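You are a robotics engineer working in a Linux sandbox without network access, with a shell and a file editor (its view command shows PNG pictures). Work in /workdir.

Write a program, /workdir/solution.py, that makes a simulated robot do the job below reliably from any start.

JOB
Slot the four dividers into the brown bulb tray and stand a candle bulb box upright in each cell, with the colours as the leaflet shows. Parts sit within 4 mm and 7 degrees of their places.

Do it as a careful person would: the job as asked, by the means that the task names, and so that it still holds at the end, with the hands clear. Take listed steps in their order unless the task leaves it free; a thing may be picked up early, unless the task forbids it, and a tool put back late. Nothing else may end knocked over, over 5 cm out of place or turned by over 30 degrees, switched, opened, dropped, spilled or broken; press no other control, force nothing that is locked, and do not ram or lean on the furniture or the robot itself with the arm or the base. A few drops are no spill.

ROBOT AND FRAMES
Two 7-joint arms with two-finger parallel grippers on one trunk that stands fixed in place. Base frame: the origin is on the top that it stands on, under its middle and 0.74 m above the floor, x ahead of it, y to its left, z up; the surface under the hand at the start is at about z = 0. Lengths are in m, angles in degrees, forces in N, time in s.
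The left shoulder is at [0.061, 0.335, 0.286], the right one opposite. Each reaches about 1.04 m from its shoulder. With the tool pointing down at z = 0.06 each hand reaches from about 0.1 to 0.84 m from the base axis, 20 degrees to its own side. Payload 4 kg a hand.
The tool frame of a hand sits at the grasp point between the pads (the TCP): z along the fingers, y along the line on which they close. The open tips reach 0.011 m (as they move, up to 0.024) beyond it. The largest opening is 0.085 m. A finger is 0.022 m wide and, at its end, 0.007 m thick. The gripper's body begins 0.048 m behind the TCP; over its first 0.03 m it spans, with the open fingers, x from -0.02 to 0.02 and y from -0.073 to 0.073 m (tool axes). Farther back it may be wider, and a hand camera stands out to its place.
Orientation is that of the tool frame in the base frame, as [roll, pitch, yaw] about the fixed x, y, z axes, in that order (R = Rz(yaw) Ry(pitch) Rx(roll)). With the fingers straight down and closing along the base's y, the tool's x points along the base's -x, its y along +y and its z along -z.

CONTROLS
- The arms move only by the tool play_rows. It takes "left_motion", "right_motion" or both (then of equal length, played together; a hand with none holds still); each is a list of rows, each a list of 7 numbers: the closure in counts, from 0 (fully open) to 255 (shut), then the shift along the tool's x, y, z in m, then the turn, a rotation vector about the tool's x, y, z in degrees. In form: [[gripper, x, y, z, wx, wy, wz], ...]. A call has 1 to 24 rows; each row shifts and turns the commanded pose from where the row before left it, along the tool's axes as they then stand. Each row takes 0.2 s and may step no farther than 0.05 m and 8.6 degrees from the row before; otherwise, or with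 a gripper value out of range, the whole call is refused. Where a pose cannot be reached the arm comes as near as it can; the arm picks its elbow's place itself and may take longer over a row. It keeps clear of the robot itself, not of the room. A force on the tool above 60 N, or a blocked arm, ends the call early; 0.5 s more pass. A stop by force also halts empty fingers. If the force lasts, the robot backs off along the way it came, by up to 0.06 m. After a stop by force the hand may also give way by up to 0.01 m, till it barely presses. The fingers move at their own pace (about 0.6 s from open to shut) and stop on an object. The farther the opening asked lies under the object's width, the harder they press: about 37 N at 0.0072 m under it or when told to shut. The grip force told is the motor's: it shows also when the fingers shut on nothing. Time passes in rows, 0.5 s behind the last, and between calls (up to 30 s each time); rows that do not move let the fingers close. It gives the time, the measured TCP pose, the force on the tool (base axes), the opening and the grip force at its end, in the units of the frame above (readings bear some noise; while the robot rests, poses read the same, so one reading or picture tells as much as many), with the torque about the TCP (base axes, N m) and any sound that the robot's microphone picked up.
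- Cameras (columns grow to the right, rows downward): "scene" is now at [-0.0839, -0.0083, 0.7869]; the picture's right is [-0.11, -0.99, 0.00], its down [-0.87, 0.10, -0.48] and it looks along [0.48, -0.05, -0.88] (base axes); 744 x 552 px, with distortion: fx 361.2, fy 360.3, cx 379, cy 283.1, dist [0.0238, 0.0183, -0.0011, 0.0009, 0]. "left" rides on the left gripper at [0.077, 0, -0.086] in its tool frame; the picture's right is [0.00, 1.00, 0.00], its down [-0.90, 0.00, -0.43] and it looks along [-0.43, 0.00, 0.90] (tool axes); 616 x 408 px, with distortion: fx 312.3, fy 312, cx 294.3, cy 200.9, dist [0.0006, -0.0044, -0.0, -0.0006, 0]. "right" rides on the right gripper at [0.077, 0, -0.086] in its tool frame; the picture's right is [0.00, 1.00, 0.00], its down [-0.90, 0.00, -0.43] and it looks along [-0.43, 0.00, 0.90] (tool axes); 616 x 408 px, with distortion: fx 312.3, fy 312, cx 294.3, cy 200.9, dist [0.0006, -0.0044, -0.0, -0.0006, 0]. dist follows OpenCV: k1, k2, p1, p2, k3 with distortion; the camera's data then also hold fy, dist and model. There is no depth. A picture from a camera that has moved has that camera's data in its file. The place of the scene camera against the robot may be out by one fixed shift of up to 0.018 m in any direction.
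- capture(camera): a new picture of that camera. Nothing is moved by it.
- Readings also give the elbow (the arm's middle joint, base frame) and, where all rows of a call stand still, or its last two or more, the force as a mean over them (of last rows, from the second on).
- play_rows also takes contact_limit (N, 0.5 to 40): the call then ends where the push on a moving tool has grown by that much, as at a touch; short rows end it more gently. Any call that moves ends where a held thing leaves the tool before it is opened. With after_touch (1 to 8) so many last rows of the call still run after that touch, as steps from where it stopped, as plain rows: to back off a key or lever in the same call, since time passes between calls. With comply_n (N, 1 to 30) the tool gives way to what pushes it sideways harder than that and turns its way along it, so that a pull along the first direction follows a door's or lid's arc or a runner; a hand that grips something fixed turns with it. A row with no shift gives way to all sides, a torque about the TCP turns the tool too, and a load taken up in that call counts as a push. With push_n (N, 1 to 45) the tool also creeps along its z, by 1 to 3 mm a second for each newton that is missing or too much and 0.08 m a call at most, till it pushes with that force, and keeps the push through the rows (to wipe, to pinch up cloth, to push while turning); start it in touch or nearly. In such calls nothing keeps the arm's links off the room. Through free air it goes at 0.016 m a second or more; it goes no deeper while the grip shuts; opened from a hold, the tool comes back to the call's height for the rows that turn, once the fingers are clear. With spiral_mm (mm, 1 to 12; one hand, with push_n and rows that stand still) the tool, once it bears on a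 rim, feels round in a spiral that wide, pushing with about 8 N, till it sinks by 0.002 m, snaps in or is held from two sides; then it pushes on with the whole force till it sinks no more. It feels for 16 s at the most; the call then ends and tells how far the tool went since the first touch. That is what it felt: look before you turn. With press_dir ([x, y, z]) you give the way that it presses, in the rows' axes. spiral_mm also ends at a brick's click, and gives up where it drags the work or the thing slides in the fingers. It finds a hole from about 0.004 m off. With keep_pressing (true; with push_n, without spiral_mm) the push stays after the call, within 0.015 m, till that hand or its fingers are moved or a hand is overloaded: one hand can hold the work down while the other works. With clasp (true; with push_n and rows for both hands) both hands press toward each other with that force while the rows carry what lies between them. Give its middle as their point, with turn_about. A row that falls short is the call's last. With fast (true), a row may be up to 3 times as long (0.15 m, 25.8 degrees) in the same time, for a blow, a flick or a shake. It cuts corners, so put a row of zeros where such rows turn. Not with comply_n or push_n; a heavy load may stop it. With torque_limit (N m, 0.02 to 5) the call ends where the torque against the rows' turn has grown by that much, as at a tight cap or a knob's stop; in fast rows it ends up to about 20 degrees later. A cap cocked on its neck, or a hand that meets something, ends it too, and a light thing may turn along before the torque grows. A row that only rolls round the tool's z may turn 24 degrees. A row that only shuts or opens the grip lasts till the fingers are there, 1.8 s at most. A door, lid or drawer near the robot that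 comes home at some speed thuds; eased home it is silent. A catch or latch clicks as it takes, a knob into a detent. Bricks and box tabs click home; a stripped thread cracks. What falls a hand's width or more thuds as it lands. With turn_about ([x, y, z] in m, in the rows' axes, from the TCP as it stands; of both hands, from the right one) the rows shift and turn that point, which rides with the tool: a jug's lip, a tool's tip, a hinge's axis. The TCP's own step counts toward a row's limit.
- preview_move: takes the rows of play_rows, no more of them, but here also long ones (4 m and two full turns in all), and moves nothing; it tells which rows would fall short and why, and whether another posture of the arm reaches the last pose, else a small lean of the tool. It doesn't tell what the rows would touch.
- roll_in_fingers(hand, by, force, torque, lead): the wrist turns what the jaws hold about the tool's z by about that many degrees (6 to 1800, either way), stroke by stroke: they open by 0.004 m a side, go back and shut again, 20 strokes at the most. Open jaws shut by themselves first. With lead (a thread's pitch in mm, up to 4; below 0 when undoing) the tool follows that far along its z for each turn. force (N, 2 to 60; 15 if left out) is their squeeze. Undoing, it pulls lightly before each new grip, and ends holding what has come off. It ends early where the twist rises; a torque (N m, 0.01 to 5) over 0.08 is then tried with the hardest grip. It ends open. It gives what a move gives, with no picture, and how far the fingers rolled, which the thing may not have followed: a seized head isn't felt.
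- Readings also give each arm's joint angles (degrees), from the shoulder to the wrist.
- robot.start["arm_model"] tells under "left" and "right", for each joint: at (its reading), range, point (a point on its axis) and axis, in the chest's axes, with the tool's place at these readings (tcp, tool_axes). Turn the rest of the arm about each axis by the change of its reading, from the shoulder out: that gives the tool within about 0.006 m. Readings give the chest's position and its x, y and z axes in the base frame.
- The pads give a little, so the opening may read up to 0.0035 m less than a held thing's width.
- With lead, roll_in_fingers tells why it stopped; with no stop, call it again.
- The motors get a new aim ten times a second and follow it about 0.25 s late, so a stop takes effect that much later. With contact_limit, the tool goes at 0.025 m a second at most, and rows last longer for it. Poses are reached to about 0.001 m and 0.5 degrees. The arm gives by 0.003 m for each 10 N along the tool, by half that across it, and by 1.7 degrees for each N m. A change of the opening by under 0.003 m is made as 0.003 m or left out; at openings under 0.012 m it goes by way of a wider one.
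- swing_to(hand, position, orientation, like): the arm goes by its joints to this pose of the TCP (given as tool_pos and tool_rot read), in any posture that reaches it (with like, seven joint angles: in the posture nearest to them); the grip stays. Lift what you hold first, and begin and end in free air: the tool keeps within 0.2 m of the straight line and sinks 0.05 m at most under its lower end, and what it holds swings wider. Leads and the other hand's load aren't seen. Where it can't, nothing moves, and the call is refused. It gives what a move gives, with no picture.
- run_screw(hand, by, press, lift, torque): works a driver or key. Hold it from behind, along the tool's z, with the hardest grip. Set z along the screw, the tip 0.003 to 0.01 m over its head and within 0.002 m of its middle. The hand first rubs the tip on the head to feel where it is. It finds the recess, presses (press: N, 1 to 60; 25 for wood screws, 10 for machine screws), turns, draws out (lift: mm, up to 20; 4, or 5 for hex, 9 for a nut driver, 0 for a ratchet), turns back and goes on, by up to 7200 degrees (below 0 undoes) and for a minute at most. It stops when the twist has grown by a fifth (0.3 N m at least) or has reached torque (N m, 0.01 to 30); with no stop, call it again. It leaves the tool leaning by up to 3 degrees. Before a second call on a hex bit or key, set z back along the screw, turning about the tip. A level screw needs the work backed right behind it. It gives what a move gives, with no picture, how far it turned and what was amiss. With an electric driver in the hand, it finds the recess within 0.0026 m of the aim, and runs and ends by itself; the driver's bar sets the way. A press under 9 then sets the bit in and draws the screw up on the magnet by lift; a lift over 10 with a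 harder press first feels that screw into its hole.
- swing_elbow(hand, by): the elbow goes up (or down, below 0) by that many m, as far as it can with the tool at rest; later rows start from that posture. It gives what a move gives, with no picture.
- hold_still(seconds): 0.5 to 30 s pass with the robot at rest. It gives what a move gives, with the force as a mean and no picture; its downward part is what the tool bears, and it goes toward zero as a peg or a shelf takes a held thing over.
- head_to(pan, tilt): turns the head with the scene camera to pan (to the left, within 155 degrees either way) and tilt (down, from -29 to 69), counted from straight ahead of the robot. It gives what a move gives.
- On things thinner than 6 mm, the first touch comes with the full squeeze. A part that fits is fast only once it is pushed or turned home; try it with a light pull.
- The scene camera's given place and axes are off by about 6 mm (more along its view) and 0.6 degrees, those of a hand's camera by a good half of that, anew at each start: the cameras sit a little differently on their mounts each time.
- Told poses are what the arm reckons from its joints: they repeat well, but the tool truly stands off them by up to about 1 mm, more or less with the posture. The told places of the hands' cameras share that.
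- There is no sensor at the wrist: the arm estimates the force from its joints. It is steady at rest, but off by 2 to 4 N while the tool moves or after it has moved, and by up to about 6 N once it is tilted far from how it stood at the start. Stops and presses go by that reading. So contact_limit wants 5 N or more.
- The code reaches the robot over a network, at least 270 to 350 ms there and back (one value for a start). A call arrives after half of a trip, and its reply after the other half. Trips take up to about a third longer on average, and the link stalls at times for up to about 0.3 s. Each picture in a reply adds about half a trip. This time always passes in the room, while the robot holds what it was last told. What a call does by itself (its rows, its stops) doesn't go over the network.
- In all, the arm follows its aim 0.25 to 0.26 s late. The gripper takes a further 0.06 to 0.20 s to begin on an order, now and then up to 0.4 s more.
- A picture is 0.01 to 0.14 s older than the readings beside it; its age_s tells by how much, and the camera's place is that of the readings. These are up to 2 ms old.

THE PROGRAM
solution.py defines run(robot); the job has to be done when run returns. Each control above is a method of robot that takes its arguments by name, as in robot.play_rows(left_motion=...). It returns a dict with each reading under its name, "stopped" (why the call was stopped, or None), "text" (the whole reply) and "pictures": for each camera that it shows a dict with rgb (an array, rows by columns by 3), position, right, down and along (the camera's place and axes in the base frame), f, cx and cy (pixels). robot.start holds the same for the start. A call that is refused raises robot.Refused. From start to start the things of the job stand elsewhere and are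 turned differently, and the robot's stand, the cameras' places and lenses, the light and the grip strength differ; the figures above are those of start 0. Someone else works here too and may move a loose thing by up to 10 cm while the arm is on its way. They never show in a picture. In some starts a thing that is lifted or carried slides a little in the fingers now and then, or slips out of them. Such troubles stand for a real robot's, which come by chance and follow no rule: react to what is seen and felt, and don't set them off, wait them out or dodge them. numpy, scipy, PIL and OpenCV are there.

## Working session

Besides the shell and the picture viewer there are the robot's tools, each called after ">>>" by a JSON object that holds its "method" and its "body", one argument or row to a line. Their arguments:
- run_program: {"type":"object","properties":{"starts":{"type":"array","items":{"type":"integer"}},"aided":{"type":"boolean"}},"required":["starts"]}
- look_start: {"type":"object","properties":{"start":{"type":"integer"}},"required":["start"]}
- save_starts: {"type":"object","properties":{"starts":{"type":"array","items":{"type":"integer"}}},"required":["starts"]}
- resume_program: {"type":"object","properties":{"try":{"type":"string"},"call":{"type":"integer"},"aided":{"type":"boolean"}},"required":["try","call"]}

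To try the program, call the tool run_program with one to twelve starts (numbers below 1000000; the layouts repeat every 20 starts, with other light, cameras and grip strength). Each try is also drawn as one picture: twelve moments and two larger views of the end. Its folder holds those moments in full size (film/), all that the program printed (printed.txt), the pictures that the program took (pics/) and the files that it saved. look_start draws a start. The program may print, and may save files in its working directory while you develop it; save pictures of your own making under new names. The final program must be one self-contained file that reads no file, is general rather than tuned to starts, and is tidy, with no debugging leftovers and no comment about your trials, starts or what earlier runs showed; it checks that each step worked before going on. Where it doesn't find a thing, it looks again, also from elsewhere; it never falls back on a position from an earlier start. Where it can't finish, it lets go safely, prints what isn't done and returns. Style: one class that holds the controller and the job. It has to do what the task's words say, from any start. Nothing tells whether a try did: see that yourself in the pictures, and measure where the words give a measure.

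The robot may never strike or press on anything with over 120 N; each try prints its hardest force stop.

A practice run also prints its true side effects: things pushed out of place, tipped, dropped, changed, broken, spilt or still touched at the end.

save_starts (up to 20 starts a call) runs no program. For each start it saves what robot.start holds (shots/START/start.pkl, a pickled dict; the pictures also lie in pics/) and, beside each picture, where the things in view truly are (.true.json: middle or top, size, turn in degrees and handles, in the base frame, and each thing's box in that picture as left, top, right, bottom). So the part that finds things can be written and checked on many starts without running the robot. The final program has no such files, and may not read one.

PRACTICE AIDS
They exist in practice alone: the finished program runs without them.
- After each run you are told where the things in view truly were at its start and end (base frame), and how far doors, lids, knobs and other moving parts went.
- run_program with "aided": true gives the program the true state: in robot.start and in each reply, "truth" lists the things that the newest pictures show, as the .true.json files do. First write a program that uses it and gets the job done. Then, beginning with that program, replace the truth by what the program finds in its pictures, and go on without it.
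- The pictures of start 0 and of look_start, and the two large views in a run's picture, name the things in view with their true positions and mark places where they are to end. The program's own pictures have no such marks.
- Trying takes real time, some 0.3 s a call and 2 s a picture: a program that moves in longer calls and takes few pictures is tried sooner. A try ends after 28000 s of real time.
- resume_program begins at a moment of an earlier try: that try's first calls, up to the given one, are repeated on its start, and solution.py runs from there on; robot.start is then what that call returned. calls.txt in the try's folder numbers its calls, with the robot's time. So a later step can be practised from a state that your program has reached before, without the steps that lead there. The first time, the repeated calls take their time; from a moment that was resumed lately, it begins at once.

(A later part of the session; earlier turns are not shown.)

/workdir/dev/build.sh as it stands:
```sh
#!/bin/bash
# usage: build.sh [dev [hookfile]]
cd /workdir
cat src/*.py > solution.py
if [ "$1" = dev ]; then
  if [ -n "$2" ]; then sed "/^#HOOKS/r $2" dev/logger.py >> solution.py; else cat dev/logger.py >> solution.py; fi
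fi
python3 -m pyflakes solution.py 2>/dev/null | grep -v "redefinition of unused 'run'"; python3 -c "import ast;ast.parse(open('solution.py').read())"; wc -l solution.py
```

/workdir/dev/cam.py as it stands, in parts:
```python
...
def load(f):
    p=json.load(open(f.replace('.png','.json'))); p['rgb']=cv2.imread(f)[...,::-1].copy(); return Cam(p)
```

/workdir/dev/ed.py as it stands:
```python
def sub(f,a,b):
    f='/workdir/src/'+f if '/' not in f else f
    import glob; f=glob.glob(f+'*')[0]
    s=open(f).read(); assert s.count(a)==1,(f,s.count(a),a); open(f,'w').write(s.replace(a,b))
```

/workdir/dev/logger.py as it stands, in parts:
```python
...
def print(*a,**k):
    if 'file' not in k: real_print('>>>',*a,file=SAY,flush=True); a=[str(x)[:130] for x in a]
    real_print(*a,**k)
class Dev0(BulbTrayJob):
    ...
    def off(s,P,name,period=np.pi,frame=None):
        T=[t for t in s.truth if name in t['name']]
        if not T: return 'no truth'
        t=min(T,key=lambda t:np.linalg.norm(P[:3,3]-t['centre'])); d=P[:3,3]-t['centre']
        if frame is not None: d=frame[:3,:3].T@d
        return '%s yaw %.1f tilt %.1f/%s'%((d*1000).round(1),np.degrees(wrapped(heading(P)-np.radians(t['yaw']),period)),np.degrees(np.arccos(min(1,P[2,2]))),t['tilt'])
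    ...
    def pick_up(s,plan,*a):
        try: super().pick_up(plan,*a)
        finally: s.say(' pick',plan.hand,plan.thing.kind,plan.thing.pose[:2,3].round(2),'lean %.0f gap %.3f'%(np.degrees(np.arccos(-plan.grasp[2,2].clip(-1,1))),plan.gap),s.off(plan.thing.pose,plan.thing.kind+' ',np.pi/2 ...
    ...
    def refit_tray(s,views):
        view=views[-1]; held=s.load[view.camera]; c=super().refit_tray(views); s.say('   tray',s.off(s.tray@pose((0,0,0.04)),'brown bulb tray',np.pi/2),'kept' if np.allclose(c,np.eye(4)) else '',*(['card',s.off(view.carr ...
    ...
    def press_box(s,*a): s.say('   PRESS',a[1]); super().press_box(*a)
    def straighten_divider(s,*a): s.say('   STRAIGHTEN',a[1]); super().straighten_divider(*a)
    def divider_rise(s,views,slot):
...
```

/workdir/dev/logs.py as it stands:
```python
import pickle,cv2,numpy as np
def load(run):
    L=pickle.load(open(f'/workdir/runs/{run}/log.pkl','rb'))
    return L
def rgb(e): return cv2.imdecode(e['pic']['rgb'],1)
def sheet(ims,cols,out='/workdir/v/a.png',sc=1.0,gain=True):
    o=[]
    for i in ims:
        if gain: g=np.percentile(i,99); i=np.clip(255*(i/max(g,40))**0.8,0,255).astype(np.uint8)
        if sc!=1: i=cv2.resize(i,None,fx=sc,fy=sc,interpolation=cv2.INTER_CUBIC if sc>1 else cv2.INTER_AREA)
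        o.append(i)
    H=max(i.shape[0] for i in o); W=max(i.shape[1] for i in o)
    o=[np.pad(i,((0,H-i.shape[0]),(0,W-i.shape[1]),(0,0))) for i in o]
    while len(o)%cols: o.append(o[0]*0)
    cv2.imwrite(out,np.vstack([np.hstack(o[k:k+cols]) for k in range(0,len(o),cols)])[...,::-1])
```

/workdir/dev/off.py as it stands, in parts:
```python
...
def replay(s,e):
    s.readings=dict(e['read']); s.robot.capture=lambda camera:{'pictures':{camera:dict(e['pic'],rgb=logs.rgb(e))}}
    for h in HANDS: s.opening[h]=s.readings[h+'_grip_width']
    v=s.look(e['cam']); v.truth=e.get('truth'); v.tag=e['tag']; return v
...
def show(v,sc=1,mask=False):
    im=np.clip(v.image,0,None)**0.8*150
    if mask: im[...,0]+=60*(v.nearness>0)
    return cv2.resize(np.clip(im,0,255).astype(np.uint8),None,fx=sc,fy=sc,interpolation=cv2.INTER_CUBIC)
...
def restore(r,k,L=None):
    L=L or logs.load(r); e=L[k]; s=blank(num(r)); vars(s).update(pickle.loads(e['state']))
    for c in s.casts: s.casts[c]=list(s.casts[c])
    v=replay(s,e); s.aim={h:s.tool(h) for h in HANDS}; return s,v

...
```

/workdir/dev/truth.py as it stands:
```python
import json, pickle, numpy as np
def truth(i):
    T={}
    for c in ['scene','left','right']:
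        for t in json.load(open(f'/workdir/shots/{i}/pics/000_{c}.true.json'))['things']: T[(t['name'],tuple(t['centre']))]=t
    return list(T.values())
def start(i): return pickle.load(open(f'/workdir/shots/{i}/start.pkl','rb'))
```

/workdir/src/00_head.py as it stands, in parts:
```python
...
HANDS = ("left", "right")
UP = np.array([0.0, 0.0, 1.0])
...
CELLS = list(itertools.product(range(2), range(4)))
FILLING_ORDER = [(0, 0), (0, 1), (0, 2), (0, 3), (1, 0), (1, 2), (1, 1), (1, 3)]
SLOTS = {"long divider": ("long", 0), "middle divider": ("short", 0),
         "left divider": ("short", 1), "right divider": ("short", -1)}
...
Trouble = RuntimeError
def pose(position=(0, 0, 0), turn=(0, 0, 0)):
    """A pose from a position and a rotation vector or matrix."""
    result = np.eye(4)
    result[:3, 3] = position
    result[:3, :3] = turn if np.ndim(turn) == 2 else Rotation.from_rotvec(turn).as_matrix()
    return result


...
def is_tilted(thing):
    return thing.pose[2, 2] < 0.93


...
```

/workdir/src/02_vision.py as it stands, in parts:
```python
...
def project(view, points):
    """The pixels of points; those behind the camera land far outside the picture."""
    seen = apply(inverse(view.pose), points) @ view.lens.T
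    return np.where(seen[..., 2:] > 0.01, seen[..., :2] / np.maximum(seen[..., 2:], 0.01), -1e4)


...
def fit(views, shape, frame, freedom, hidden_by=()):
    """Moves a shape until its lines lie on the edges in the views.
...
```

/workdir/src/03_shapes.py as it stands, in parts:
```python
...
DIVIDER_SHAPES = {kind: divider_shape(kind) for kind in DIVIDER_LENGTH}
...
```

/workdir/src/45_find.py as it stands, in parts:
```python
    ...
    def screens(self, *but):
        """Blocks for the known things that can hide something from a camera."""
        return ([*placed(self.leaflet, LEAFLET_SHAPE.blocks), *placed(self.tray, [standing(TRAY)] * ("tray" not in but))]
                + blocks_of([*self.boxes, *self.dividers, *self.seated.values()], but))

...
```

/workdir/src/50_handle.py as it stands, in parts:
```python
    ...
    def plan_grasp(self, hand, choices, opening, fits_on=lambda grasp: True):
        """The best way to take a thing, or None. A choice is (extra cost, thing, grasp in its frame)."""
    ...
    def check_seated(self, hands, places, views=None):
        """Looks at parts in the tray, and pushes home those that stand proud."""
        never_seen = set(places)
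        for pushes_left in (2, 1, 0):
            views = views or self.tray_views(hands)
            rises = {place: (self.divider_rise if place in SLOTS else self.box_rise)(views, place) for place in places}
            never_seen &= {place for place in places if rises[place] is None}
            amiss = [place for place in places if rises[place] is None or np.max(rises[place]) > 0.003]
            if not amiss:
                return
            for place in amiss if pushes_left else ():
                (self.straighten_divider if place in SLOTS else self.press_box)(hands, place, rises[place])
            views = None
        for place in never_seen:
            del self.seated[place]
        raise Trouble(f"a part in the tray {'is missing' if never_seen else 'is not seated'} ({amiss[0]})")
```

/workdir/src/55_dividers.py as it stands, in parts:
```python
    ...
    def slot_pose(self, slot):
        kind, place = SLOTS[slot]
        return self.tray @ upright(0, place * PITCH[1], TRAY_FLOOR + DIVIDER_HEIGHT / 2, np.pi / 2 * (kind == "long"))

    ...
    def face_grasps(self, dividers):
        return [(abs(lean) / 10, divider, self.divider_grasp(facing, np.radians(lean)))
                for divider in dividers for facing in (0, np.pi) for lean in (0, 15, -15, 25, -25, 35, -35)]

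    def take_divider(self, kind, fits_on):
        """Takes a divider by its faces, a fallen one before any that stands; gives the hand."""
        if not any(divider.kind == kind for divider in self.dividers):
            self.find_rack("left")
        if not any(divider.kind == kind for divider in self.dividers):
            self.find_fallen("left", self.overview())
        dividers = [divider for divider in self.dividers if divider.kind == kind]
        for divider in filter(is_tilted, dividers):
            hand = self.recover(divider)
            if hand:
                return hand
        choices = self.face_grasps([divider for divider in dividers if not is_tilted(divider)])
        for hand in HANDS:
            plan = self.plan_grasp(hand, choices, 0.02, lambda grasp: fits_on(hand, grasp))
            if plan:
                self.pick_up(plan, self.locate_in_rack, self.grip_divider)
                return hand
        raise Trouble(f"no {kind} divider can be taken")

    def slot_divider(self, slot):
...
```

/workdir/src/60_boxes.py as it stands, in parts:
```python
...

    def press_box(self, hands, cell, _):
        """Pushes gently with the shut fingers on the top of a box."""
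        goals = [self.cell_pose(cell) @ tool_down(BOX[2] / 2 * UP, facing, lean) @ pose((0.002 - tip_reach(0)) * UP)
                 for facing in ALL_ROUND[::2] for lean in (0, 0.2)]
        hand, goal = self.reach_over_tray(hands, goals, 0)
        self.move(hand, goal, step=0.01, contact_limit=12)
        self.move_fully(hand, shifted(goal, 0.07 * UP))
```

>>> {"method": "run_program", "body": {
  "starts": [78,79,82],
  "aided": true
}}

```text
start 78: the program ran to its end; ended at 583 s after 234 calls; force stops 0; side effects: none; picture: runs/026_start78/film.png
truly, at the start (base frame, m): long divider middle [0.353, 0.243, 0.039], turned -118.0 degrees; short divider middle [0.247, 0.299, 0.039], turned -118.0 degrees; short divider middle [0.283, 0.28, 0.039], turned -118.0 degrees; short divider middle [0.318, 0.261, 0.039], turned -118.0 degrees; green candle bulb box middle [0.582, -0.18, 0.05], turned 92.0 degrees; blue candle bulb box middle [0.174, -0.309, 0.05], turned -68.0 degrees; blue candle bulb box middle [0.396, -0.231, 0.05], turned -92.0 degrees; orange candle bulb box middle [0.397, -0.328, 0.05], turned 11.0 degrees; orange candle bulb box middle [0.175, -0.43, 0.05], turned -3.0 degrees; blue candle bulb box middle [0.301, -0.161, 0.05], turned 53.0 degrees; blue candle bulb box middle [0.181, -0.03, 0.05], turned 165.0 degrees; green candle bulb box middle [0.385, -0.456, 0.05], turned 177.0 degrees; bulb tray leaflet middle [0.556, 0.088, 0.133], turned -94.0 degrees; brown bulb tray middle [0.34, -0.005, 0.04], turned -90.0 degrees; divider rack middle [0.3, 0.271, 0.013], turned -118.0 degrees; grip shell middle [0.465, 0.474, 0.009], turned 0.0 degrees
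truly, at the end (base frame, m): long divider middle [0.338, -0.005, 0.042], turned -90.0 degrees; short divider middle [0.339, -0.049, 0.042], turned 180.0 degrees; short divider middle [0.337, 0.04, 0.079], turned 180.0 degrees; short divider middle [0.338, -0.004, 0.042], turned 180.0 degrees; green candle bulb box middle [0.582, -0.18, 0.05], turned 92.0 degrees; blue candle bulb box middle [0.174, -0.309, 0.05], turned -68.0 degrees; blue candle bulb box middle [0.396, -0.231, 0.05], turned -92.0 degrees; orange candle bulb box middle [0.397, -0.328, 0.05], turned 11.0 degrees; orange candle bulb box middle [0.175, -0.43, 0.05], turned -3.0 degrees; blue candle bulb box middle [0.301, -0.161, 0.05], turned 53.0 degrees; blue candle bulb box middle [0.181, -0.03, 0.05], turned 165.0 degrees; green candle bulb box middle [0.385, -0.456, 0.05], turned 177.0 degrees; blue tape roll middle [0.262, 0.485, 0.024], turned -90.0 degrees; divider rack middle [0.3, 0.271, 0.013], turned -118.0 degrees; black thumb nut middle [0.357, 0.481, 0.008], turned -90.0 degrees; grip shell middle [0.465, 0.474, 0.009], turned 0.0 degrees
Trying again: a part in the tray is missing (left divider)
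Trying again: no short divider can be taken
Trying again: no short divider can be taken
Trying again: no short divider can be taken
Trying again: no short divider can be taken
Stopped: no short divider can be taken. Not done: left divider, box 1 of the back row, box 2 of the back row, box 3 of the back ro
cpu 41 pictures 75 clock 582.6

start 79: the program ran to its end; ended at 932 s after 322 calls; force stops 0; side effects: none; picture: runs/026_start79/film.png
truly, at the start (base frame, m): long divider middle [0.296, 0.215, 0.039], turned -83.0 degrees; short divider middle [0.177, 0.2, 0.039], turned -83.0 degrees; short divider middle [0.216, 0.205, 0.039], turned -83.0 degrees; short divider middle [0.256, 0.21, 0.039], turned -83.0 degrees; green candle bulb box middle [0.556, -0.363, 0.05], turned 93.0 degrees; blue candle bulb box middle [0.063, -0.184, 0.05], turned 159.0 degrees; blue candle bulb box middle [0.231, 0.071, 0.05], turned 32.0 degrees; orange candle bulb box middle [0.369, -0.214, 0.05], turned 176.0 degrees; orange candle bulb box middle [0.479, -0.301, 0.05], turned -141.0 degrees; blue candle bulb box middle [0.455, -0.081, 0.05], turned 161.0 degrees; blue candle bulb box middle [0.217, -0.097, 0.05], turned -73.0 degrees; green candle bulb box middle [0.226, -0.214, 0.05], turned 10.0 degrees; brown bulb tray middle [0.34, -0.005, 0.04], turned -90.0 degrees; grip shell middle [0.465, 0.474, 0.009], turned 0.0 degrees; black thumb nut middle [0.357, 0.481, 0.008], turned -90.0 degrees; bulb tray leaflet middle [0.607, 0.012, 0.133], turned -90.0 degrees
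truly, at the end (base frame, m): long divider middle [0.34, -0.003, 0.042], turned -90.0 degrees; short divider middle [0.34, -0.047, 0.042], turned 0.0 degrees; short divider middle [0.338, 0.041, 0.085], turned 0.0 degrees; short divider middle [0.341, -0.004, 0.042], turned 180.0 degrees; green candle bulb box middle [0.556, -0.363, 0.05], turned 93.0 degrees; blue candle bulb box middle [0.063, -0.184, 0.05], turned 159.0 degrees; blue candle bulb box middle [0.231, 0.071, 0.05], turned 32.0 degrees; orange candle bulb box middle [0.369, -0.214, 0.05], turned 176.0 degrees; orange candle bulb box middle [0.479, -0.301, 0.05], turned -141.0 degrees; blue candle bulb box middle [0.455, -0.081, 0.05], turned 161.0 degrees; blue candle bulb box middle [0.217, -0.097, 0.05], turned -73.0 degrees; green candle bulb box middle [0.226, -0.214, 0.05], turned 10.0 degrees; blue tape roll middle [0.262, 0.485, 0.024], turned -90.0 degrees; black thumb nut middle [0.357, 0.481, 0.008], turned -90.0 degrees; grip shell middle [0.465, 0.474, 0.009], turned 0.0 degrees; black thumb nut middle [0.357, 0.548, 0.008], turned -90.0 degrees
Trying again: a part in the tray is not seated (left divider)
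Trying again: a part in the tray is not seated (left divider)
Trying again: a part in the tray is not seated (left divider)
Trying again: a part in the tray is not seated (left divider)
Trying again: a part in the tray is not seated (left divider)
Stopped: a part in the tray is not seated (left divider). Not done: box 1 of the back row, box 2 of the back row, box 3 of the bac
cpu 36 pictures 85 clock 932.1

start 82: the program ran to its end; ended at 697 s after 257 calls; force stops 0; side effects: none; picture: runs/026_start82/film.png
truly, at the start (base frame, m): long divider middle [0.313, 0.149, 0.039], turned -75.0 degrees; short divider middle [0.197, 0.118, 0.039], turned -75.0 degrees; short divider middle [0.236, 0.128, 0.039], turned -75.0 degrees; short divider middle [0.274, 0.138, 0.039], turned -75.0 degrees; green candle bulb box middle [0.315, -0.373, 0.05], turned -21.0 degrees; blue candle bulb box middle [0.086, -0.216, 0.05], turned -22.0 degrees; blue candle bulb box middle [0.277, -0.273, 0.05], turned 77.0 degrees; orange candle bulb box middle [0.503, -0.342, 0.05], turned 168.0 degrees; blue candle bulb box middle [0.343, -0.307, 0.05], turned 167.0 degrees; blue candle bulb box middle [0.441, -0.55, 0.05], turned -14.0 degrees; green candle bulb box middle [0.154, -0.161, 0.05], turned -109.0 degrees; bulb tray leaflet middle [0.511, -0.028, 0.133], turned -95.0 degrees; divider rack middle [0.255, 0.133, 0.013], turned -75.0 degrees; brown bulb tray middle [0.29, -0.105, 0.04], turned -90.0 degrees; grip shell middle [0.415, 0.374, 0.009], turned 0.0 degrees
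truly, at the end (base frame, m): long divider middle [0.29, -0.105, 0.042], turned -90.0 degrees; short divider middle [0.29, -0.149, 0.042], turned 0.0 degrees; short divider middle [0.292, -0.06, 0.082], turned 0.0 degrees; short divider middle [0.29, -0.105, 0.042], turned 179.0 degrees; green candle bulb box middle [0.315, -0.373, 0.05], turned -21.0 degrees; blue candle bulb box middle [0.086, -0.216, 0.05], turned -22.0 degrees; blue candle bulb box middle [0.277, -0.273, 0.05], turned 77.0 degrees; orange candle bulb box middle [0.503, -0.342, 0.05], turned 168.0 degrees; orange candle bulb box middle [0.142, -0.41, 0.05], turned -165.0 degrees; blue candle bulb box middle [0.343, -0.307, 0.05], turned 167.0 degrees; blue candle bulb box middle [0.441, -0.55, 0.05], turned -14.0 degrees; green candle bulb box middle [0.154, -0.161, 0.05], turned -109.0 degrees; black thumb nut middle [0.307, 0.381, 0.008], turned -90.0 degrees; blue tape roll middle [0.212, 0.385, 0.024], turned -90.0 degrees; black thumb nut middle [0.307, 0.448, 0.008], turned -90.0 degrees; grip shell middle [0.415, 0.374, 0.009], turned 0.0 degrees
Trying again: a part in the tray is missing (left divider)
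Trying again: no short divider can be taken
Trying again: no short divider can be taken
Trying again: no short divider can be taken
Trying again: no short divider can be taken
Stopped: no short divider can be taken. Not done: left divider, box 1 of the back row, box 2 of the back row, box 3 of the back ro
cpu 42 pictures 77 clock 696.2
```

```bash
cd /workdir; for s in 78 79 82; do echo == $s; sed -n '/NOTE proud/,$p' runs/026_start$s/say.txt | grep -v "  tray\| rack\|check middle\|check right" | cut -c1-170 | head -32; done; cat > dev/f6.py <<'E'
exec(open('/workdir/dev/off.py').read())
ims=[]
for r in ('026_start78','026_start79','026_start82'):
    L=logs.load(r); ks=[k for k,e in enumerate(L) if e['tag'].startswith('tray_views') and sum(' divider' in t['name'] and t['centre'][2]>0.06 for t in e['truth'])]
    row=[]
    for k in ks[:2]:
        s,v=restore(r,k,L); im=show(v,1.5); c=np.int32(project(v,s.tray[:3,3]+0.07*UP)*1.5); y=max(c[1]-190,0); x=min(max(c[0]-220,0),im.shape[1]-440); row.append(im[y:y+380,x:x+440])
    print(r,ks[:2],[(t['centre'],t['tilt'],t['foot_top_z']) for t in v.truth if ' divider' in t['name'] and t['centre'][2]>0.06]); ims.append(np.vstack(row))
cv2.imwrite('/workdir/v/f6.png',np.hstack(ims)[...,::-1])
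E
python3 dev/f6.py
```

```text
== 78
 148.2 NOTE proud divider 0.0005519847713644499
 161.6    check long divider [ 0.1 -0.7] [ 0.8 -0.5 -0. ] yaw -0.3 tilt 0.0/0
 161.6    true [(0.042, 0)] [ 0. -0.]
 161.6 NOTE fake proud long divider
 161.6    STRAIGHTEN long divider
 173.7    stop stopped in row 2 (left hand): the force on the tool changed by as much as was asked; the c [0.34 0.06 0.09] [-0.3, 0.9, 1.9]
 191.8    check long divider [-1.1  0.2] [ 0.6 -0.2 -0. ] yaw -0.4 tilt 0.0/0
 210.0  pick left short [0.32 0.26] lean 0 gap 0.014 [0.7 0.  0. ] yaw -0.3 tilt 0.0/0 F 26.4 # 26
 240.3  pick left short [0.28 0.28] lean 0 gap 0.013 [0.7 0.3 0. ] yaw -0.4 tilt 0.0/0 F 26.5 # 29
 253.8    lowered to 27.4
 253.8 NOTE proud divider 0.027383382051193686
 277.1  pick left short [0.25 0.3 ] lean 15 gap 0.022 [ 0.5  0.9 -0.1] yaw -0.3 tilt 0.0/0 F 26.3 # 32
 309.6    true [(0.042, 0), (0.042, 0), (0.079, 33), (0.042, 0)] [-0. -0.]
 309.6    check left divider None [  2.4  -0.7 -37. ] yaw -0.4 tilt 0.0/33
 309.6    true [(0.042, 0), (0.042, 0), (0.079, 33), (0.042, 0)] [-0. -0.]
 309.6    STRAIGHTEN left divider
 329.2    check left divider None [  2.3  -0.2 -37. ] yaw -0.3 tilt 0.0/33
 329.2    STRAIGHTEN left divider
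 346.6    check left divider None [  2.2  -0.4 -37. ] yaw -0.4 tilt 0.0/33
>>> Trying again: a part in the tray is missing (left divider)
 374.0    check long divider [-0.3  0.1] [ 0.8 -0.2 -0. ] yaw 89.6 tilt 0.0/0
>>> Trying again: no short divider can be taken
 422.6    check long divider [-0.6  0.7] [ 1.  -0.3 -0. ] yaw 89.6 tilt 0.0/0
>>> Trying again: no short divider can be taken
 467.6    check long divider [-1.   0.1] [ 0.7 -0.2 -0. ] yaw 89.6 tilt 0.0/0
>>> Trying again: no short divider can be taken
 513.0    check long divider [-0.5  0.4] [ 1.  -0.2 -0. ] yaw 89.6 tilt 0.0/0
>>> Trying again: no short divider can be taken
 558.1    check long divider [-1.2 -0.1] [ 0.9 -0.2 -0. ] yaw 89.7 tilt 0.0/0
>>> Stopped: no short divider can be taken. Not done: left divider, box 1 of the back row, box 2 of the back row, box 3 of the back row, box 4 of the back row, box 1 of t
>>> cpu 41 pictures 75 clock 582.6
== 79
 156.1 NOTE proud divider -0.00013727431974641657
 169.9    check long divider [ 2.2 25.4] [ -0.1   1.6 -14. ] yaw 0.1 tilt 0.0/7
 169.9    true [(0.056, 7)] [0.   0.03]
 169.9    STRAIGHTEN long divider
 183.1    stop stopped in row 4 (left hand): the force on the tool changed by as much as was asked; the c [0.34 0.06 0.1 ] [0.0, -0.9, 0.5]
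 201.6    check long divider [-0.1  0.4] [ 0.5 -0.2 -0. ] yaw 0.1 tilt 0.0/0
 218.3  pick left short [0.26 0.21] lean 0 gap 0.013 [-0.6 -0.  -0.2] yaw -0.0 tilt 0.0/0 F 27.3 # 26
 249.6  pick left short [0.22 0.21] lean 15 gap 0.013 [-0.8 -0.6 -0. ] yaw -0.0 tilt 0.0/0 F 27.2 # 29
 259.0    lowered to 21.4
 259.0 NOTE proud divider 0.02144430911292053
 278.3  pick left short [0.18 0.2 ] lean 15 gap 0.021 [-1.3 -0.   0.3] yaw -0.1 tilt 0.0/0 F 27.6 # 32
 305.1    true [(0.042, 0), (0.042, 0), (0.085, 13), (0.042, 0)] [0. 0.]
 305.1    check left divider None [  2.1   2.  -43. ] yaw -0.1 tilt 0.0/13
 305.1    true [(0.042, 0), (0.042, 0), (0.085, 13), (0.042, 0)] [0. 0.]
 305.1    STRAIGHTEN left divider
 324.9    check left divider [-1.9 21.8] [  2.2   2.1 -43. ] yaw -0.1 tilt 0.0/13
 324.9    true [(0.042, 0), (0.042, 0), (0.085, 13), (0.042, 0)] [-0.    0.02]
 324.9    STRAIGHTEN left divider
 337.4    stop stopped in row 3 (left hand): the force on the tool changed by as much as was asked; the c [0.37 0.04 0.1 ] [0.2, 0.9, 0.8]
 360.3    check left divider [18.  -2.4] [  2.3   1.5 -43. ] yaw -0.2 tilt 0.0/13
>>> Trying again: a part in the tray is not seated (left divider)
 387.6    check long divider [-0.4 -0.5] [ 0.1  0.7 -0. ] yaw -0.3 tilt 0.0/0
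 405.2    check left divider [18.7 -2. ] [  2.4   1.7 -43. ] yaw -0.3 tilt 0.0/13
 405.2    STRAIGHTEN left divider
 416.0    stop stopped in row 3 (left hand): the force on the tool changed by as much as was asked; the c [0.32 0.04 0.1 ] [0.3, 0.2, 0.4]
 439.2    check left divider [17.8 -3.1] [  2.3   0.7 -43. ] yaw -0.2 tilt 0.0/13
 439.2    STRAIGHTEN left divider
 450.2    stop stopped in row 3 (left hand): the force on the tool changed by as much as was asked; the c [0.32 0.04 0.1 ] [1.1, 1.1, 0.8]
 473.1    check left divider [7.6 7.4] [  2.3   1.3 -43. ] yaw -0.3 tilt 0.0/13
>>> Trying again: a part in the tray is not seated (left divider)
 500.8    check long divider [-0.8 -0.7] [-1.   0.4 -0. ] yaw 89.7 tilt 0.0/0
 518.2    check left divider [22.2 -2.1] [  2.4   1.3 -43. ] yaw -0.3 tilt 0.0/13
== 82
 167.9 NOTE proud divider -0.0002549763053097398
 187.7    check long divider [24.8  2. ] [  0.5   0.  -13. ] yaw -0.3 tilt 0.0/7
 187.7    true [(0.055, 7)] [0.02 0.  ]
 187.7    STRAIGHTEN long divider
 200.5    stop stopped in row 4 (left hand): the force on the tool changed by as much as was asked; the c [ 0.29 -0.17  0.1 ] [-2.2, -0.3, 0.0]
 220.6    check long divider [19.3  0.8] [  0.5  -0.2 -10. ] yaw -0.4 tilt 0.0/6
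 220.6    STRAIGHTEN long divider
 252.7    check long divider [-0.6 -0.2] [-0.2  0.4 -0. ] yaw 0.3 tilt 0.0/0
 271.4  pick left short [0.27 0.14] lean 0 gap 0.013 [-0.9 -0.9 -0.2] yaw -0.2 tilt 0.0/0 F 37.5 # 28
 303.1  pick left short [0.24 0.13] lean 0 gap 0.013 [-1.1  0.1 -0. ] yaw -0.2 tilt 0.0/0 F 37.1 # 31
 313.5    lowered to 27.5
 313.5 NOTE proud divider 0.027538200547192512
 333.3  pick left short [0.2  0.12] lean 0 gap 0.020 [-0.9 -0.2  0. ] yaw -0.1 tilt 0.0/0 F 37.0 # 34
 369.3    true [(0.042, 0), (0.042, 0), (0.082, 26), (0.042, 0)] [-0. -0.]
 369.3    check left divider None [ -1.9   0.1 -40. ] yaw -0.6 tilt 0.0/26
 369.3    true [(0.042, 0), (0.042, 0), (0.082, 26), (0.042, 0)] [-0. -0.]
 369.3    STRAIGHTEN left divider
 390.9    check left divider None [ -1.7   0.1 -40. ] yaw -0.7 tilt 0.0/26
 390.9    STRAIGHTEN left divider
 412.7    check left divider None [ -1.7  -0.2 -40. ] yaw -0.7 tilt 0.0/26
>>> Trying again: a part in the tray is missing (left divider)
 446.4    check long divider [-0.3 -0.1] [-0.2  1.  -0. ] yaw -0.6 tilt 0.0/0
>>> Trying again: no short divider can be taken
 504.2    check long divider [-0.1 -0.2] [-0.5  0.9 -0. ] yaw -0.6 tilt 0.0/0
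>>> Trying again: no short divider can be taken
 559.0    check long divider [-0.3 -0.3] [-0.1  1.  -0. ] yaw -0.7 tilt 0.0/0
>>> Trying again: no short divider can be taken
 614.1    check long divider [-0.5 -0.5] [-0.3  1.2 -0. ] yaw -0.7 tilt 0.0/0
>>> Trying again: no short divider can be taken
 668.7    check long divider [-0.1 -0. ] [-0.1  0.9 -0. ] yaw -0.6 tilt 0.0/0
>>> Stopped: no short divider can be taken. Not done: left divider, box 1 of the back row, box 2 of the back row, box 3 of the back row, box 4 of the back row, box 1 of t
>>> cpu 42 pictures 77 clock 696.2
026_start78 [34, 35] [([0.337, 0.04, 0.079], 33, [0.033, 0.126])]
026_start79 [34, 35] [([0.338, 0.037, 0.085], 13, [0.047, 0.122])]
026_start82 [36, 37] [([0.292, -0.06, 0.082], 26, [0.037, 0.126])]
```

View /workdir/v/f6.png

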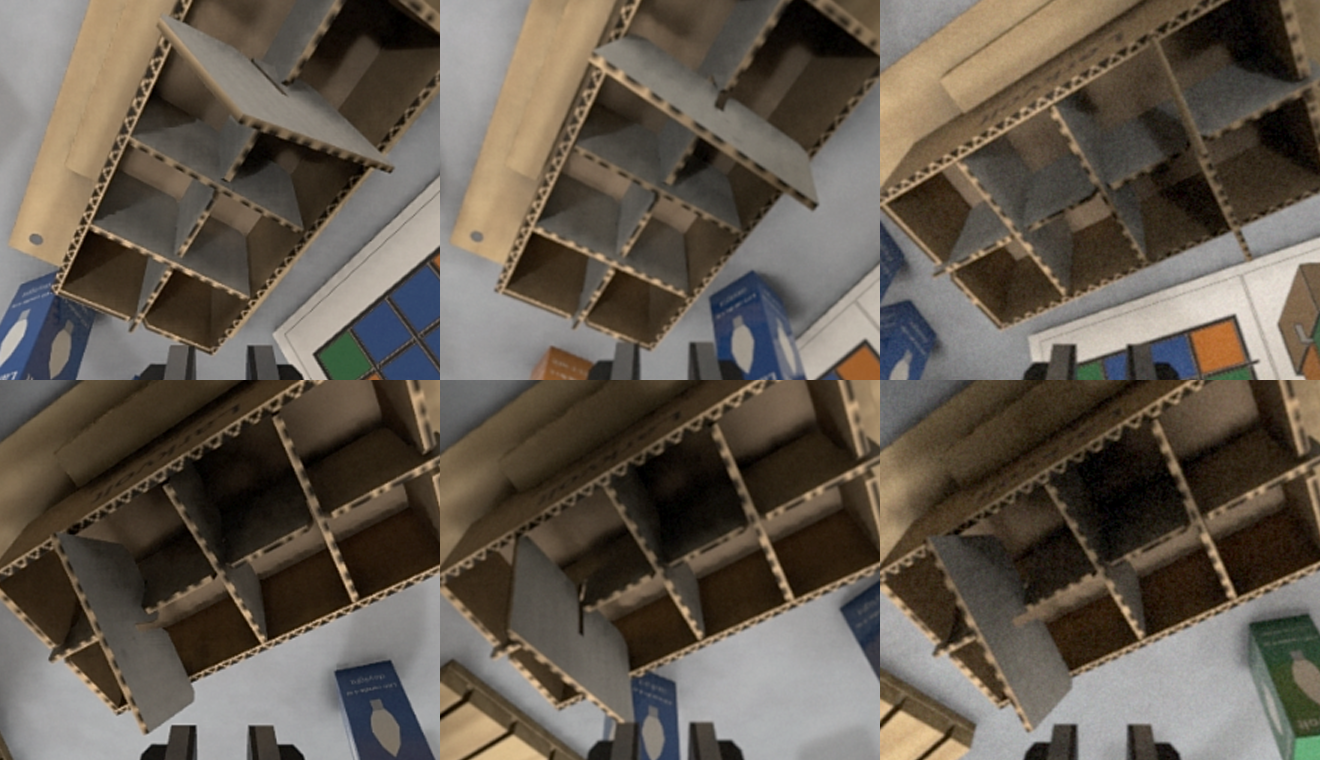

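```bash
cd /workdir; cat > dev/f7.py <<'E'
exec(open('/workdir/dev/off.py').read())
for r in ('026_start78','026_start79','026_start82','025_start74','025_start77'):
    L=logs.load(r); ks=[k for k,e in enumerate(L[:-1]) if e['tag'].startswith('tray_views') and L[k+1]['tag'].startswith('tray_views')]
    n=0
    for k in ks:
        s,v=restore(r,k+1,L); v0=replay(s,L[k]); V=[v0,v]
        if 'left divider' not in s.seated or len(s.seated)>4 or n>2: continue
        n+=1; s.refit_tray(V); o=[]
        for slot in ('left divider','middle divider','long divider'):
            d,place=s.seated[slot],s.slot_pose(slot)
            f=max((fit(V,DIVIDER_SHAPES[d.kind],place@pose(0.04*UP,(0,t,0)),(0.003,0.001,0.004,0.02,0.06,0.02),s.screens(d)) for t in np.linspace(-0.6,0.6,9)),key=lambda f:f.support)
            t=min((t for t in v.truth if ' divider' in t['name']),key=lambda t:np.linalg.norm(t['centre']-f.pose[:3,3]))
            o.append('%.2f/%d %s %.0f/%d'%(f.support,f.count,((f.pose[:3,3]-t['centre'])*1000).round(0),np.degrees(np.arccos(f.pose[2,2])),t['tilt']))
        print(r,k,*o,sep=' | ')
E
python3 dev/f7.py
```

```text
026_start78 | 34 | 0.62/42 [ 1. -0. -0.] 33/33 | 0.35/46 [ 2. -0. 30.] 29/0 | 0.29/73 [ 1.  1. 33.] 26/0
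026_start78 | 35 | 0.68/43 [ 1. -0.  0.] 33/33 | 0.36/46 [ 7. -1. 31.] 39/0 | 0.28/92 [ 2.  1. 35.] 25/0
026_start78 | 36 | 0.72/46 [ 1. -0.  1.] 33/33 | 0.37/46 [ 5.  0. 34.] 39/0 | 0.25/80 [ 2.  5. 34.] 36/0
026_start79 | 34 | 0.64/44 [-1.  2. -0.] 13/13 | 0.30/54 [ 1.  0. 41.] 39/0 | 0.27/73 [ 0. -0. 31.] 26/0
026_start79 | 35 | 0.64/45 [ 1.  1. -0.] 13/13 | 0.25/54 [  8. -41.  -1.] 13/13 | 0.25/104 [ -1. -42.   0.] 1/13
026_start79 | 36 | 0.65/44 [0. 1. 1.] 13/13 | 0.32/56 [ 5. -0. 40.] 2/0 | 0.24/67 [-2. -1. 31.] 28/0
026_start82 | 36 | 0.62/48 [-1.  1. -1.] 26/26 | 0.29/53 [ 7.  2. 42.] 12/0 | 0.29/95 [-1.  1. 30.] 21/0
026_start82 | 37 | 0.62/45 [-0.  1. -1.] 27/26 | 0.28/51 [ 5.  3. 40.] 13/0 | 0.27/108 [ 1. -2. 42.] 16/0
026_start82 | 38 | 0.64/47 [-0.  1. -0.] 27/26 | 0.35/50 [ 3.  1. 37.] 40/0 | 0.27/84 [-1.  0. 31.] 27/0
025_start74 | 39 | 0.37/48 [-3.  1. 32.] 28/0 | 0.39/47 [-1. -0. 29.] 29/0 | 0.30/96 [-0.  1. 29.] 17/0
025_start77 | 39 | 0.52/41 [ 7. -0. 37.] 30/0 | 0.35/48 [ 4. -1. 32.] 33/0 | 0.28/86 [ 1. -3. 35.] 29/0
```

```bash
cd /workdir; python3 - <<'E'
exec(open('/workdir/dev/ed.py').read())
sub('50','''                (self.straighten_divider if place in SLOTS else self.press_box)(hands, place, rises[place])
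''','''                if place in CELLS:
                    self.press_box(hands, place)
                else:
                    self.draw_out_if_jammed(place, views)
                    self.straighten_divider(hands, place, rises[place])
''')
sub('60','def press_box(self, hands, cell, _):','def press_box(self, hands, cell):')
sub('55','''        choices = self.face_grasps([divider for divider in dividers if not is_tilted(divider)])
        for hand in HANDS:
            plan = self.plan_grasp(hand, choices, 0.02, lambda grasp: fits_on(hand, grasp))
            if plan:
                self.pick_up(plan, self.locate_in_rack, self.grip_divider)
                return hand
        raise Trouble(f"no {kind} divider can be taken")
''','''        return self.take_by_faces(list(itertools.filterfalse(is_tilted, dividers)), self.locate_in_rack, fits_on)
''')
sub('55','''    def take_divider(self, kind, fits_on):
''','''    def take_by_faces(self, dividers, locate, fits_on=lambda hand, grasp: True):
        """Takes one of the dividers with a grasp that suits the next step; gives the hand."""
        for hand in HANDS:
            plan = self.plan_grasp(hand, self.face_grasps(dividers), 0.02, lambda grasp: fits_on(hand, grasp))
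            if plan:
                self.pick_up(plan, locate, self.grip_divider)
                return hand
        raise Trouble("no divider can be taken")

    def take_divider(self, kind, fits_on):
''')
sub('55','''    def straighten_divider(''','''    def draw_out_if_jammed(self, slot, views):
        """Lifts out a divider that sits cocked high above its slot, so that it is slotted afresh."""
        divider, freedom = self.seated[slot], (0.003, 0.001, 0.004, 0.02, 0.06, 0.02)
        starts = [self.slot_pose(slot) @ pose(0.04 * UP, (0, tilt, 0)) for tilt in np.linspace(-0.6, 0.6, 9)]
        found = max((fit(views, DIVIDER_SHAPES[divider.kind], start, freedom, self.screens(divider))
                     for start in starts), key=lambda found: found.support)
        if found.support > 0.57:
            divider.pose = found.pose
            self.take_by_faces([divider], None)
            del self.seated[slot]
            raise Trouble(f"the {slot} had jammed")

    def straighten_divider(''')
E
dev/build.sh dev dev/h_proud.py
```

```text
1881 solution.py
```

>>> {"method": "run_program", "body": {
  "starts": [78,79,82],
  "aided": true
}}

```text
start 78: the program ran to its end; ended at 924 s after 405 calls; force stops 0; side effects: none; picture: runs/027_start78/film.png
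truly, at the start (base frame, m): long divider middle [0.353, 0.243, 0.039], turned -118.0 degrees; short divider middle [0.247, 0.299, 0.039], turned -118.0 degrees; short divider middle [0.283, 0.28, 0.039], turned -118.0 degrees; short divider middle [0.318, 0.261, 0.039], turned -118.0 degrees; green candle bulb box middle [0.582, -0.18, 0.05], turned 92.0 degrees; blue candle bulb box middle [0.174, -0.309, 0.05], turned -68.0 degrees; blue candle bulb box middle [0.396, -0.231, 0.05], turned -92.0 degrees; orange candle bulb box middle [0.397, -0.328, 0.05], turned 11.0 degrees; orange candle bulb box middle [0.175, -0.43, 0.05], turned -3.0 degrees; blue candle bulb box middle [0.301, -0.161, 0.05], turned 53.0 degrees; blue candle bulb box middle [0.181, -0.03, 0.05], turned 165.0 degrees; green candle bulb box middle [0.385, -0.456, 0.05], turned 177.0 degrees; bulb tray leaflet middle [0.556, 0.088, 0.133], turned -94.0 degrees; brown bulb tray middle [0.34, -0.005, 0.04], turned -90.0 degrees; divider rack middle [0.3, 0.271, 0.013], turned -118.0 degrees; grip shell middle [0.465, 0.474, 0.009], turned 0.0 degrees
truly, at the end (base frame, m): long divider middle [0.34, -0.004, 0.042], turned -90.0 degrees; short divider middle [0.339, -0.049, 0.042], turned -180.0 degrees; short divider middle [0.339, 0.039, 0.042], turned 180.0 degrees; short divider middle [0.339, -0.005, 0.042], turned -180.0 degrees; green candle bulb box middle [0.318, -0.071, 0.063], turned -180.0 degrees; blue candle bulb box middle [0.318, -0.027, 0.063], turned -90.0 degrees; blue candle bulb box middle [0.36, -0.026, 0.063], turned 0.0 degrees; orange candle bulb box middle [0.36, -0.071, 0.063], turned 90.0 degrees; orange candle bulb box middle [0.319, 0.061, 0.063], turned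 0.0 degrees; blue candle bulb box middle [0.318, 0.017, 0.063], turned 0.0 degrees; blue candle bulb box middle [0.361, 0.018, 0.063], turned 90.0 degrees; green candle bulb box middle [0.36, 0.061, 0.063], turned -90.0 degrees; blue tape roll middle [0.262, 0.485, 0.024], turned -90.0 degrees; divider rack middle [0.3, 0.271, 0.013], turned -118.0 degrees; black thumb nut middle [0.357, 0.481, 0.008], turned -90.0 degrees; grip shell middle [0.465, 0.474, 0.009], turned 0.0 degrees
Trying again: the left divider had jammed
Done: the dividers and the boxes are in the tray.
cpu 42 pictures 96 clock 923.8

start 79: the program ran to its end; ended at 609 s after 221 calls; force stops 0; side effects: none; picture: runs/027_start79/film.png
truly, at the start (base frame, m): long divider middle [0.296, 0.215, 0.039], turned -83.0 degrees; short divider middle [0.177, 0.2, 0.039], turned -83.0 degrees; short divider middle [0.216, 0.205, 0.039], turned -83.0 degrees; short divider middle [0.256, 0.21, 0.039], turned -83.0 degrees; green candle bulb box middle [0.556, -0.363, 0.05], turned 93.0 degrees; blue candle bulb box middle [0.063, -0.184, 0.05], turned 159.0 degrees; blue candle bulb box middle [0.231, 0.071, 0.05], turned 32.0 degrees; orange candle bulb box middle [0.369, -0.214, 0.05], turned 176.0 degrees; orange candle bulb box middle [0.479, -0.301, 0.05], turned -141.0 degrees; blue candle bulb box middle [0.455, -0.081, 0.05], turned 161.0 degrees; blue candle bulb box middle [0.217, -0.097, 0.05], turned -73.0 degrees; green candle bulb box middle [0.226, -0.214, 0.05], turned 10.0 degrees; brown bulb tray middle [0.34, -0.005, 0.04], turned -90.0 degrees; grip shell middle [0.465, 0.474, 0.009], turned 0.0 degrees; black thumb nut middle [0.357, 0.481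, 0.008], turned -90.0 degrees; bulb tray leaflet middle [0.607, 0.012, 0.133], turned -90.0 degrees
truly, at the end (base frame, m): long divider middle [0.339, -0.004, 0.058], turned -90.0 degrees; short divider middle [0.176, 0.2, 0.039], turned -83.0 degrees; short divider middle [0.216, 0.205, 0.039], turned -83.0 degrees; short divider middle [0.256, 0.21, 0.039], turned -83.0 degrees; green candle bulb box middle [0.556, -0.363, 0.05], turned 93.0 degrees; blue candle bulb box middle [0.063, -0.184, 0.05], turned 159.0 degrees; blue candle bulb box middle [0.231, 0.071, 0.05], turned 32.0 degrees; orange candle bulb box middle [0.369, -0.214, 0.05], turned 176.0 degrees; orange candle bulb box middle [0.479, -0.301, 0.05], turned -141.0 degrees; blue candle bulb box middle [0.455, -0.081, 0.05], turned 161.0 degrees; blue candle bulb box middle [0.217, -0.097, 0.05], turned -73.0 degrees; green candle bulb box middle [0.226, -0.214, 0.05], turned 10.0 degrees; blue tape roll middle [0.262, 0.485, 0.024], turned -90.0 degrees; black thumb nut middle [0.357, 0.481, 0.008], turned -90.0 degrees; grip shell middle [0.465, 0.474, 0.009], turned 0.0 degrees; black thumb nut middle [0.357, 0.548, 0.008], turned -90.0 degrees
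Trying again: a part in the tray is not seated (long divider)
Trying again: a part in the tray is not seated (long divider)
Trying again: no divider can be taken
Trying again: a part in the tray is not seated (long divider)
Trying again: a part in the tray is not seated (long divider)
Stopped: a part in the tray is not seated (long divider). Not done: middle divider, left divider, right divider, box 1 of the back
cpu 33 pictures 58 clock 608.7

start 82: the program ran to its end; ended at 1043 s after 433 calls; force stops 0; side effects: none; picture: runs/027_start82/film.png
truly, at the start (base frame, m): long divider middle [0.313, 0.149, 0.039], turned -75.0 degrees; short divider middle [0.197, 0.118, 0.039], turned -75.0 degrees; short divider middle [0.236, 0.128, 0.039], turned -75.0 degrees; short divider middle [0.274, 0.138, 0.039], turned -75.0 degrees; green candle bulb box middle [0.315, -0.373, 0.05], turned -21.0 degrees; blue candle bulb box middle [0.086, -0.216, 0.05], turned -22.0 degrees; blue candle bulb box middle [0.277, -0.273, 0.05], turned 77.0 degrees; orange candle bulb box middle [0.503, -0.342, 0.05], turned 168.0 degrees; blue candle bulb box middle [0.343, -0.307, 0.05], turned 167.0 degrees; blue candle bulb box middle [0.441, -0.55, 0.05], turned -14.0 degrees; green candle bulb box middle [0.154, -0.161, 0.05], turned -109.0 degrees; bulb tray leaflet middle [0.511, -0.028, 0.133], turned -95.0 degrees; divider rack middle [0.255, 0.133, 0.013], turned -75.0 degrees; brown bulb tray middle [0.29, -0.105, 0.04], turned -90.0 degrees; grip shell middle [0.415, 0.374, 0.009], turned 0.0 degrees
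truly, at the end (base frame, m): long divider middle [0.289, -0.104, 0.042], turned -90.0 degrees; short divider middle [0.289, -0.149, 0.042], turned -180.0 degrees; short divider middle [0.289, -0.062, 0.042], turned 0.0 degrees; short divider middle [0.289, -0.105, 0.042], turned -180.0 degrees; green candle bulb box middle [0.31, -0.039, 0.063], turned 0.0 degrees; blue candle bulb box middle [0.268, -0.128, 0.063], turned -90.0 degrees; blue candle bulb box middle [0.268, -0.084, 0.063], turned 180.0 degrees; orange candle bulb box middle [0.31, -0.171, 0.063], turned 180.0 degrees; orange candle bulb box middle [0.268, -0.039, 0.063], turned -90.0 degrees; blue candle bulb box middle [0.31, -0.083, 0.063], turned -90.0 degrees; blue candle bulb box middle [0.31, -0.126, 0.063], turned 90.0 degrees; green candle bulb box middle [0.268, -0.171, 0.063], turned 180.0 degrees; black thumb nut middle [0.307, 0.381, 0.008], turned -90.0 degrees; blue tape roll middle [0.212, 0.385, 0.024], turned -90.0 degrees; black thumb nut middle [0.307, 0.448, 0.008], turned -90.0 degrees; grip shell middle [0.415, 0.374, 0.009], turned 0.0 degrees
Trying again: the left divider had jammed
Trying again: the short part slipped out of the fingers
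Done: the dividers and the boxes are in the tray.
cpu 47 pictures 104 clock 1042.5
```

```bash
cd /workdir; sed -n '/NOTE proud/,$p' runs/027_start79/say.txt | grep -v "  tray\| rack" | cut -c1-170 | head -24; grep -h -A2 "PRESS\|SLIPPED" runs/027_start{78,82}/say.txt | cut -c1-170; cat > dev/f6.py <<'E'
exec(open('/workdir/dev/off.py').read())
r='027_start79'; L=logs.load(r); ks=[k for k,e in enumerate(L) if e['tag'].startswith('tray_views')]; row=[]
for k in ks[:2]+ks[4:6]:
    s,v=restore(r,k,L); im=show(v,1.5); c=np.int32(project(v,s.tray[:3,3]+0.07*UP)*1.5); y=max(c[1]-220,0); x=min(max(c[0]-300,0),im.shape[1]-600); row.append(im[y:y+440,x:x+600])
cv2.imwrite('/workdir/v/f6.png',np.vstack([np.hstack(row[:2]),np.hstack(row[2:])])[...,::-1])
E
python3 dev/f6.py
```

```text
 155.5 NOTE proud divider 0.002532309445173214
 169.2    check long divider [30.6  1.8] [ -0.7  -0.7 -16. ] yaw 0.1 tilt 0.0/9
 169.2    true [(0.058, 9)] [0.03 0.  ]
 169.2    STRAIGHTEN long divider
 182.7    stop stopped in row 3 (left hand): the force on the tool changed by as much as was asked; the c [ 0.34 -0.07  0.11] [0.8, -1.5, 0.1]
 200.9    check long divider [30.2  2.2] [ -0.5  -1.  -16. ] yaw 0.1 tilt 0.0/9
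 200.9    STRAIGHTEN long divider
 211.3    stop stopped in row 3 (left hand): the force on the tool changed by as much as was asked; the c [ 0.34 -0.07  0.11] [1.5, 1.0, 1.1]
 229.7    check long divider [30.1  1.5] [ -0.5  -0.5 -16. ] yaw 0.1 tilt 0.0/9
>>> Trying again: a part in the tray is not seated (long divider)
 257.0    check long divider [30.1  1.7] [ -0.8  -1.  -16. ] yaw 0.0 tilt 0.0/9
 257.0    STRAIGHTEN long divider
 267.4    stop stopped in row 3 (left hand): the force on the tool changed by as much as was asked; the c [ 0.34 -0.07  0.11] [-0.5, 0.5, 1.1]
 285.7    check long divider [30.6  2. ] [  0.1  -0.  -16. ] yaw 0.0 tilt 0.0/9
 285.7    STRAIGHTEN long divider
 296.0    stop stopped in row 3 (left hand): the force on the tool changed by as much as was asked; the c [ 0.34 -0.07  0.11] [-1.3, 0.3, 1.1]
 314.3    check long divider [30.6  2.1] [ -0.4  -0.9 -16. ] yaw 0.0 tilt 0.0/9
>>> Trying again: a part in the tray is not seated (long divider)
 341.7    check long divider [30.2  1.8] [ -0.6  -1.1 -16. ] yaw 0.1 tilt 0.0/9
>>> Trying again: no divider can be taken
 371.6    check long divider [30.   1.6] [ -0.5  -0.9 -16. ] yaw 0.0 tilt 0.0/9
 371.6    STRAIGHTEN long divider
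 383.0    stop stopped in row 3 (left hand): the force on the tool changed by as much as was asked; the c [ 0.34 -0.07  0.11] [1.0, -0.6, -1.1]
 401.6    check long divider [30.2  1.7] [ -0.4  -1.1 -16. ] yaw 0.0 tilt 0.0/9
 542.0    PRESS (0, 1)
 559.7    tray [-0.1 -0.2 -0. ] yaw 0.4 tilt 0.0/0 
 559.7    check (0, 1) -0.1 [ 0.7 -0.4 -0. ] yaw -0.6 tilt 0.0/0 # 58
--
 811.6    PRESS (1, 1)
 833.6    tray [-0.2  0.9 -0. ] yaw -0.1 tilt 0.0/0 
 833.6    check (1, 1) -0.3 [-1.3  0.9 -0. ] yaw -0.1 tilt 0.0/0 # 86
--
 472.9 SLIPPED stopped in row 5 (left hand): the held t [0.3114, 0.1489, 0.1558] from [0.31 0.15 0.04]
 474.6  pick left short [0.31 0.15] lean 0 gap 0.020 [-0.5  0.7  0. ] yaw -0.5 tilt 0.0/1 F 33.6 # 45
>>> Trying again: the short part slipped out of the fingers
--
 657.0    PRESS (0, 1)
 674.9    tray [-0.5  0.1 -0. ] yaw 0.0 tilt 0.0/0 
 674.9    check (0, 1) 0.3 [ 0.5 -0.9 -0. ] yaw 0.0 tilt 0.0/0 # 66
--
 926.9    PRESS (1, 1)
 948.8    tray [-0.5 -0.  -0. ] yaw 0.1 tilt 0.0/0 
 948.8    check (1, 1) 0.4 [-1.4  1.  -0. ] yaw 0.1 tilt 0.0/0 # 94
```

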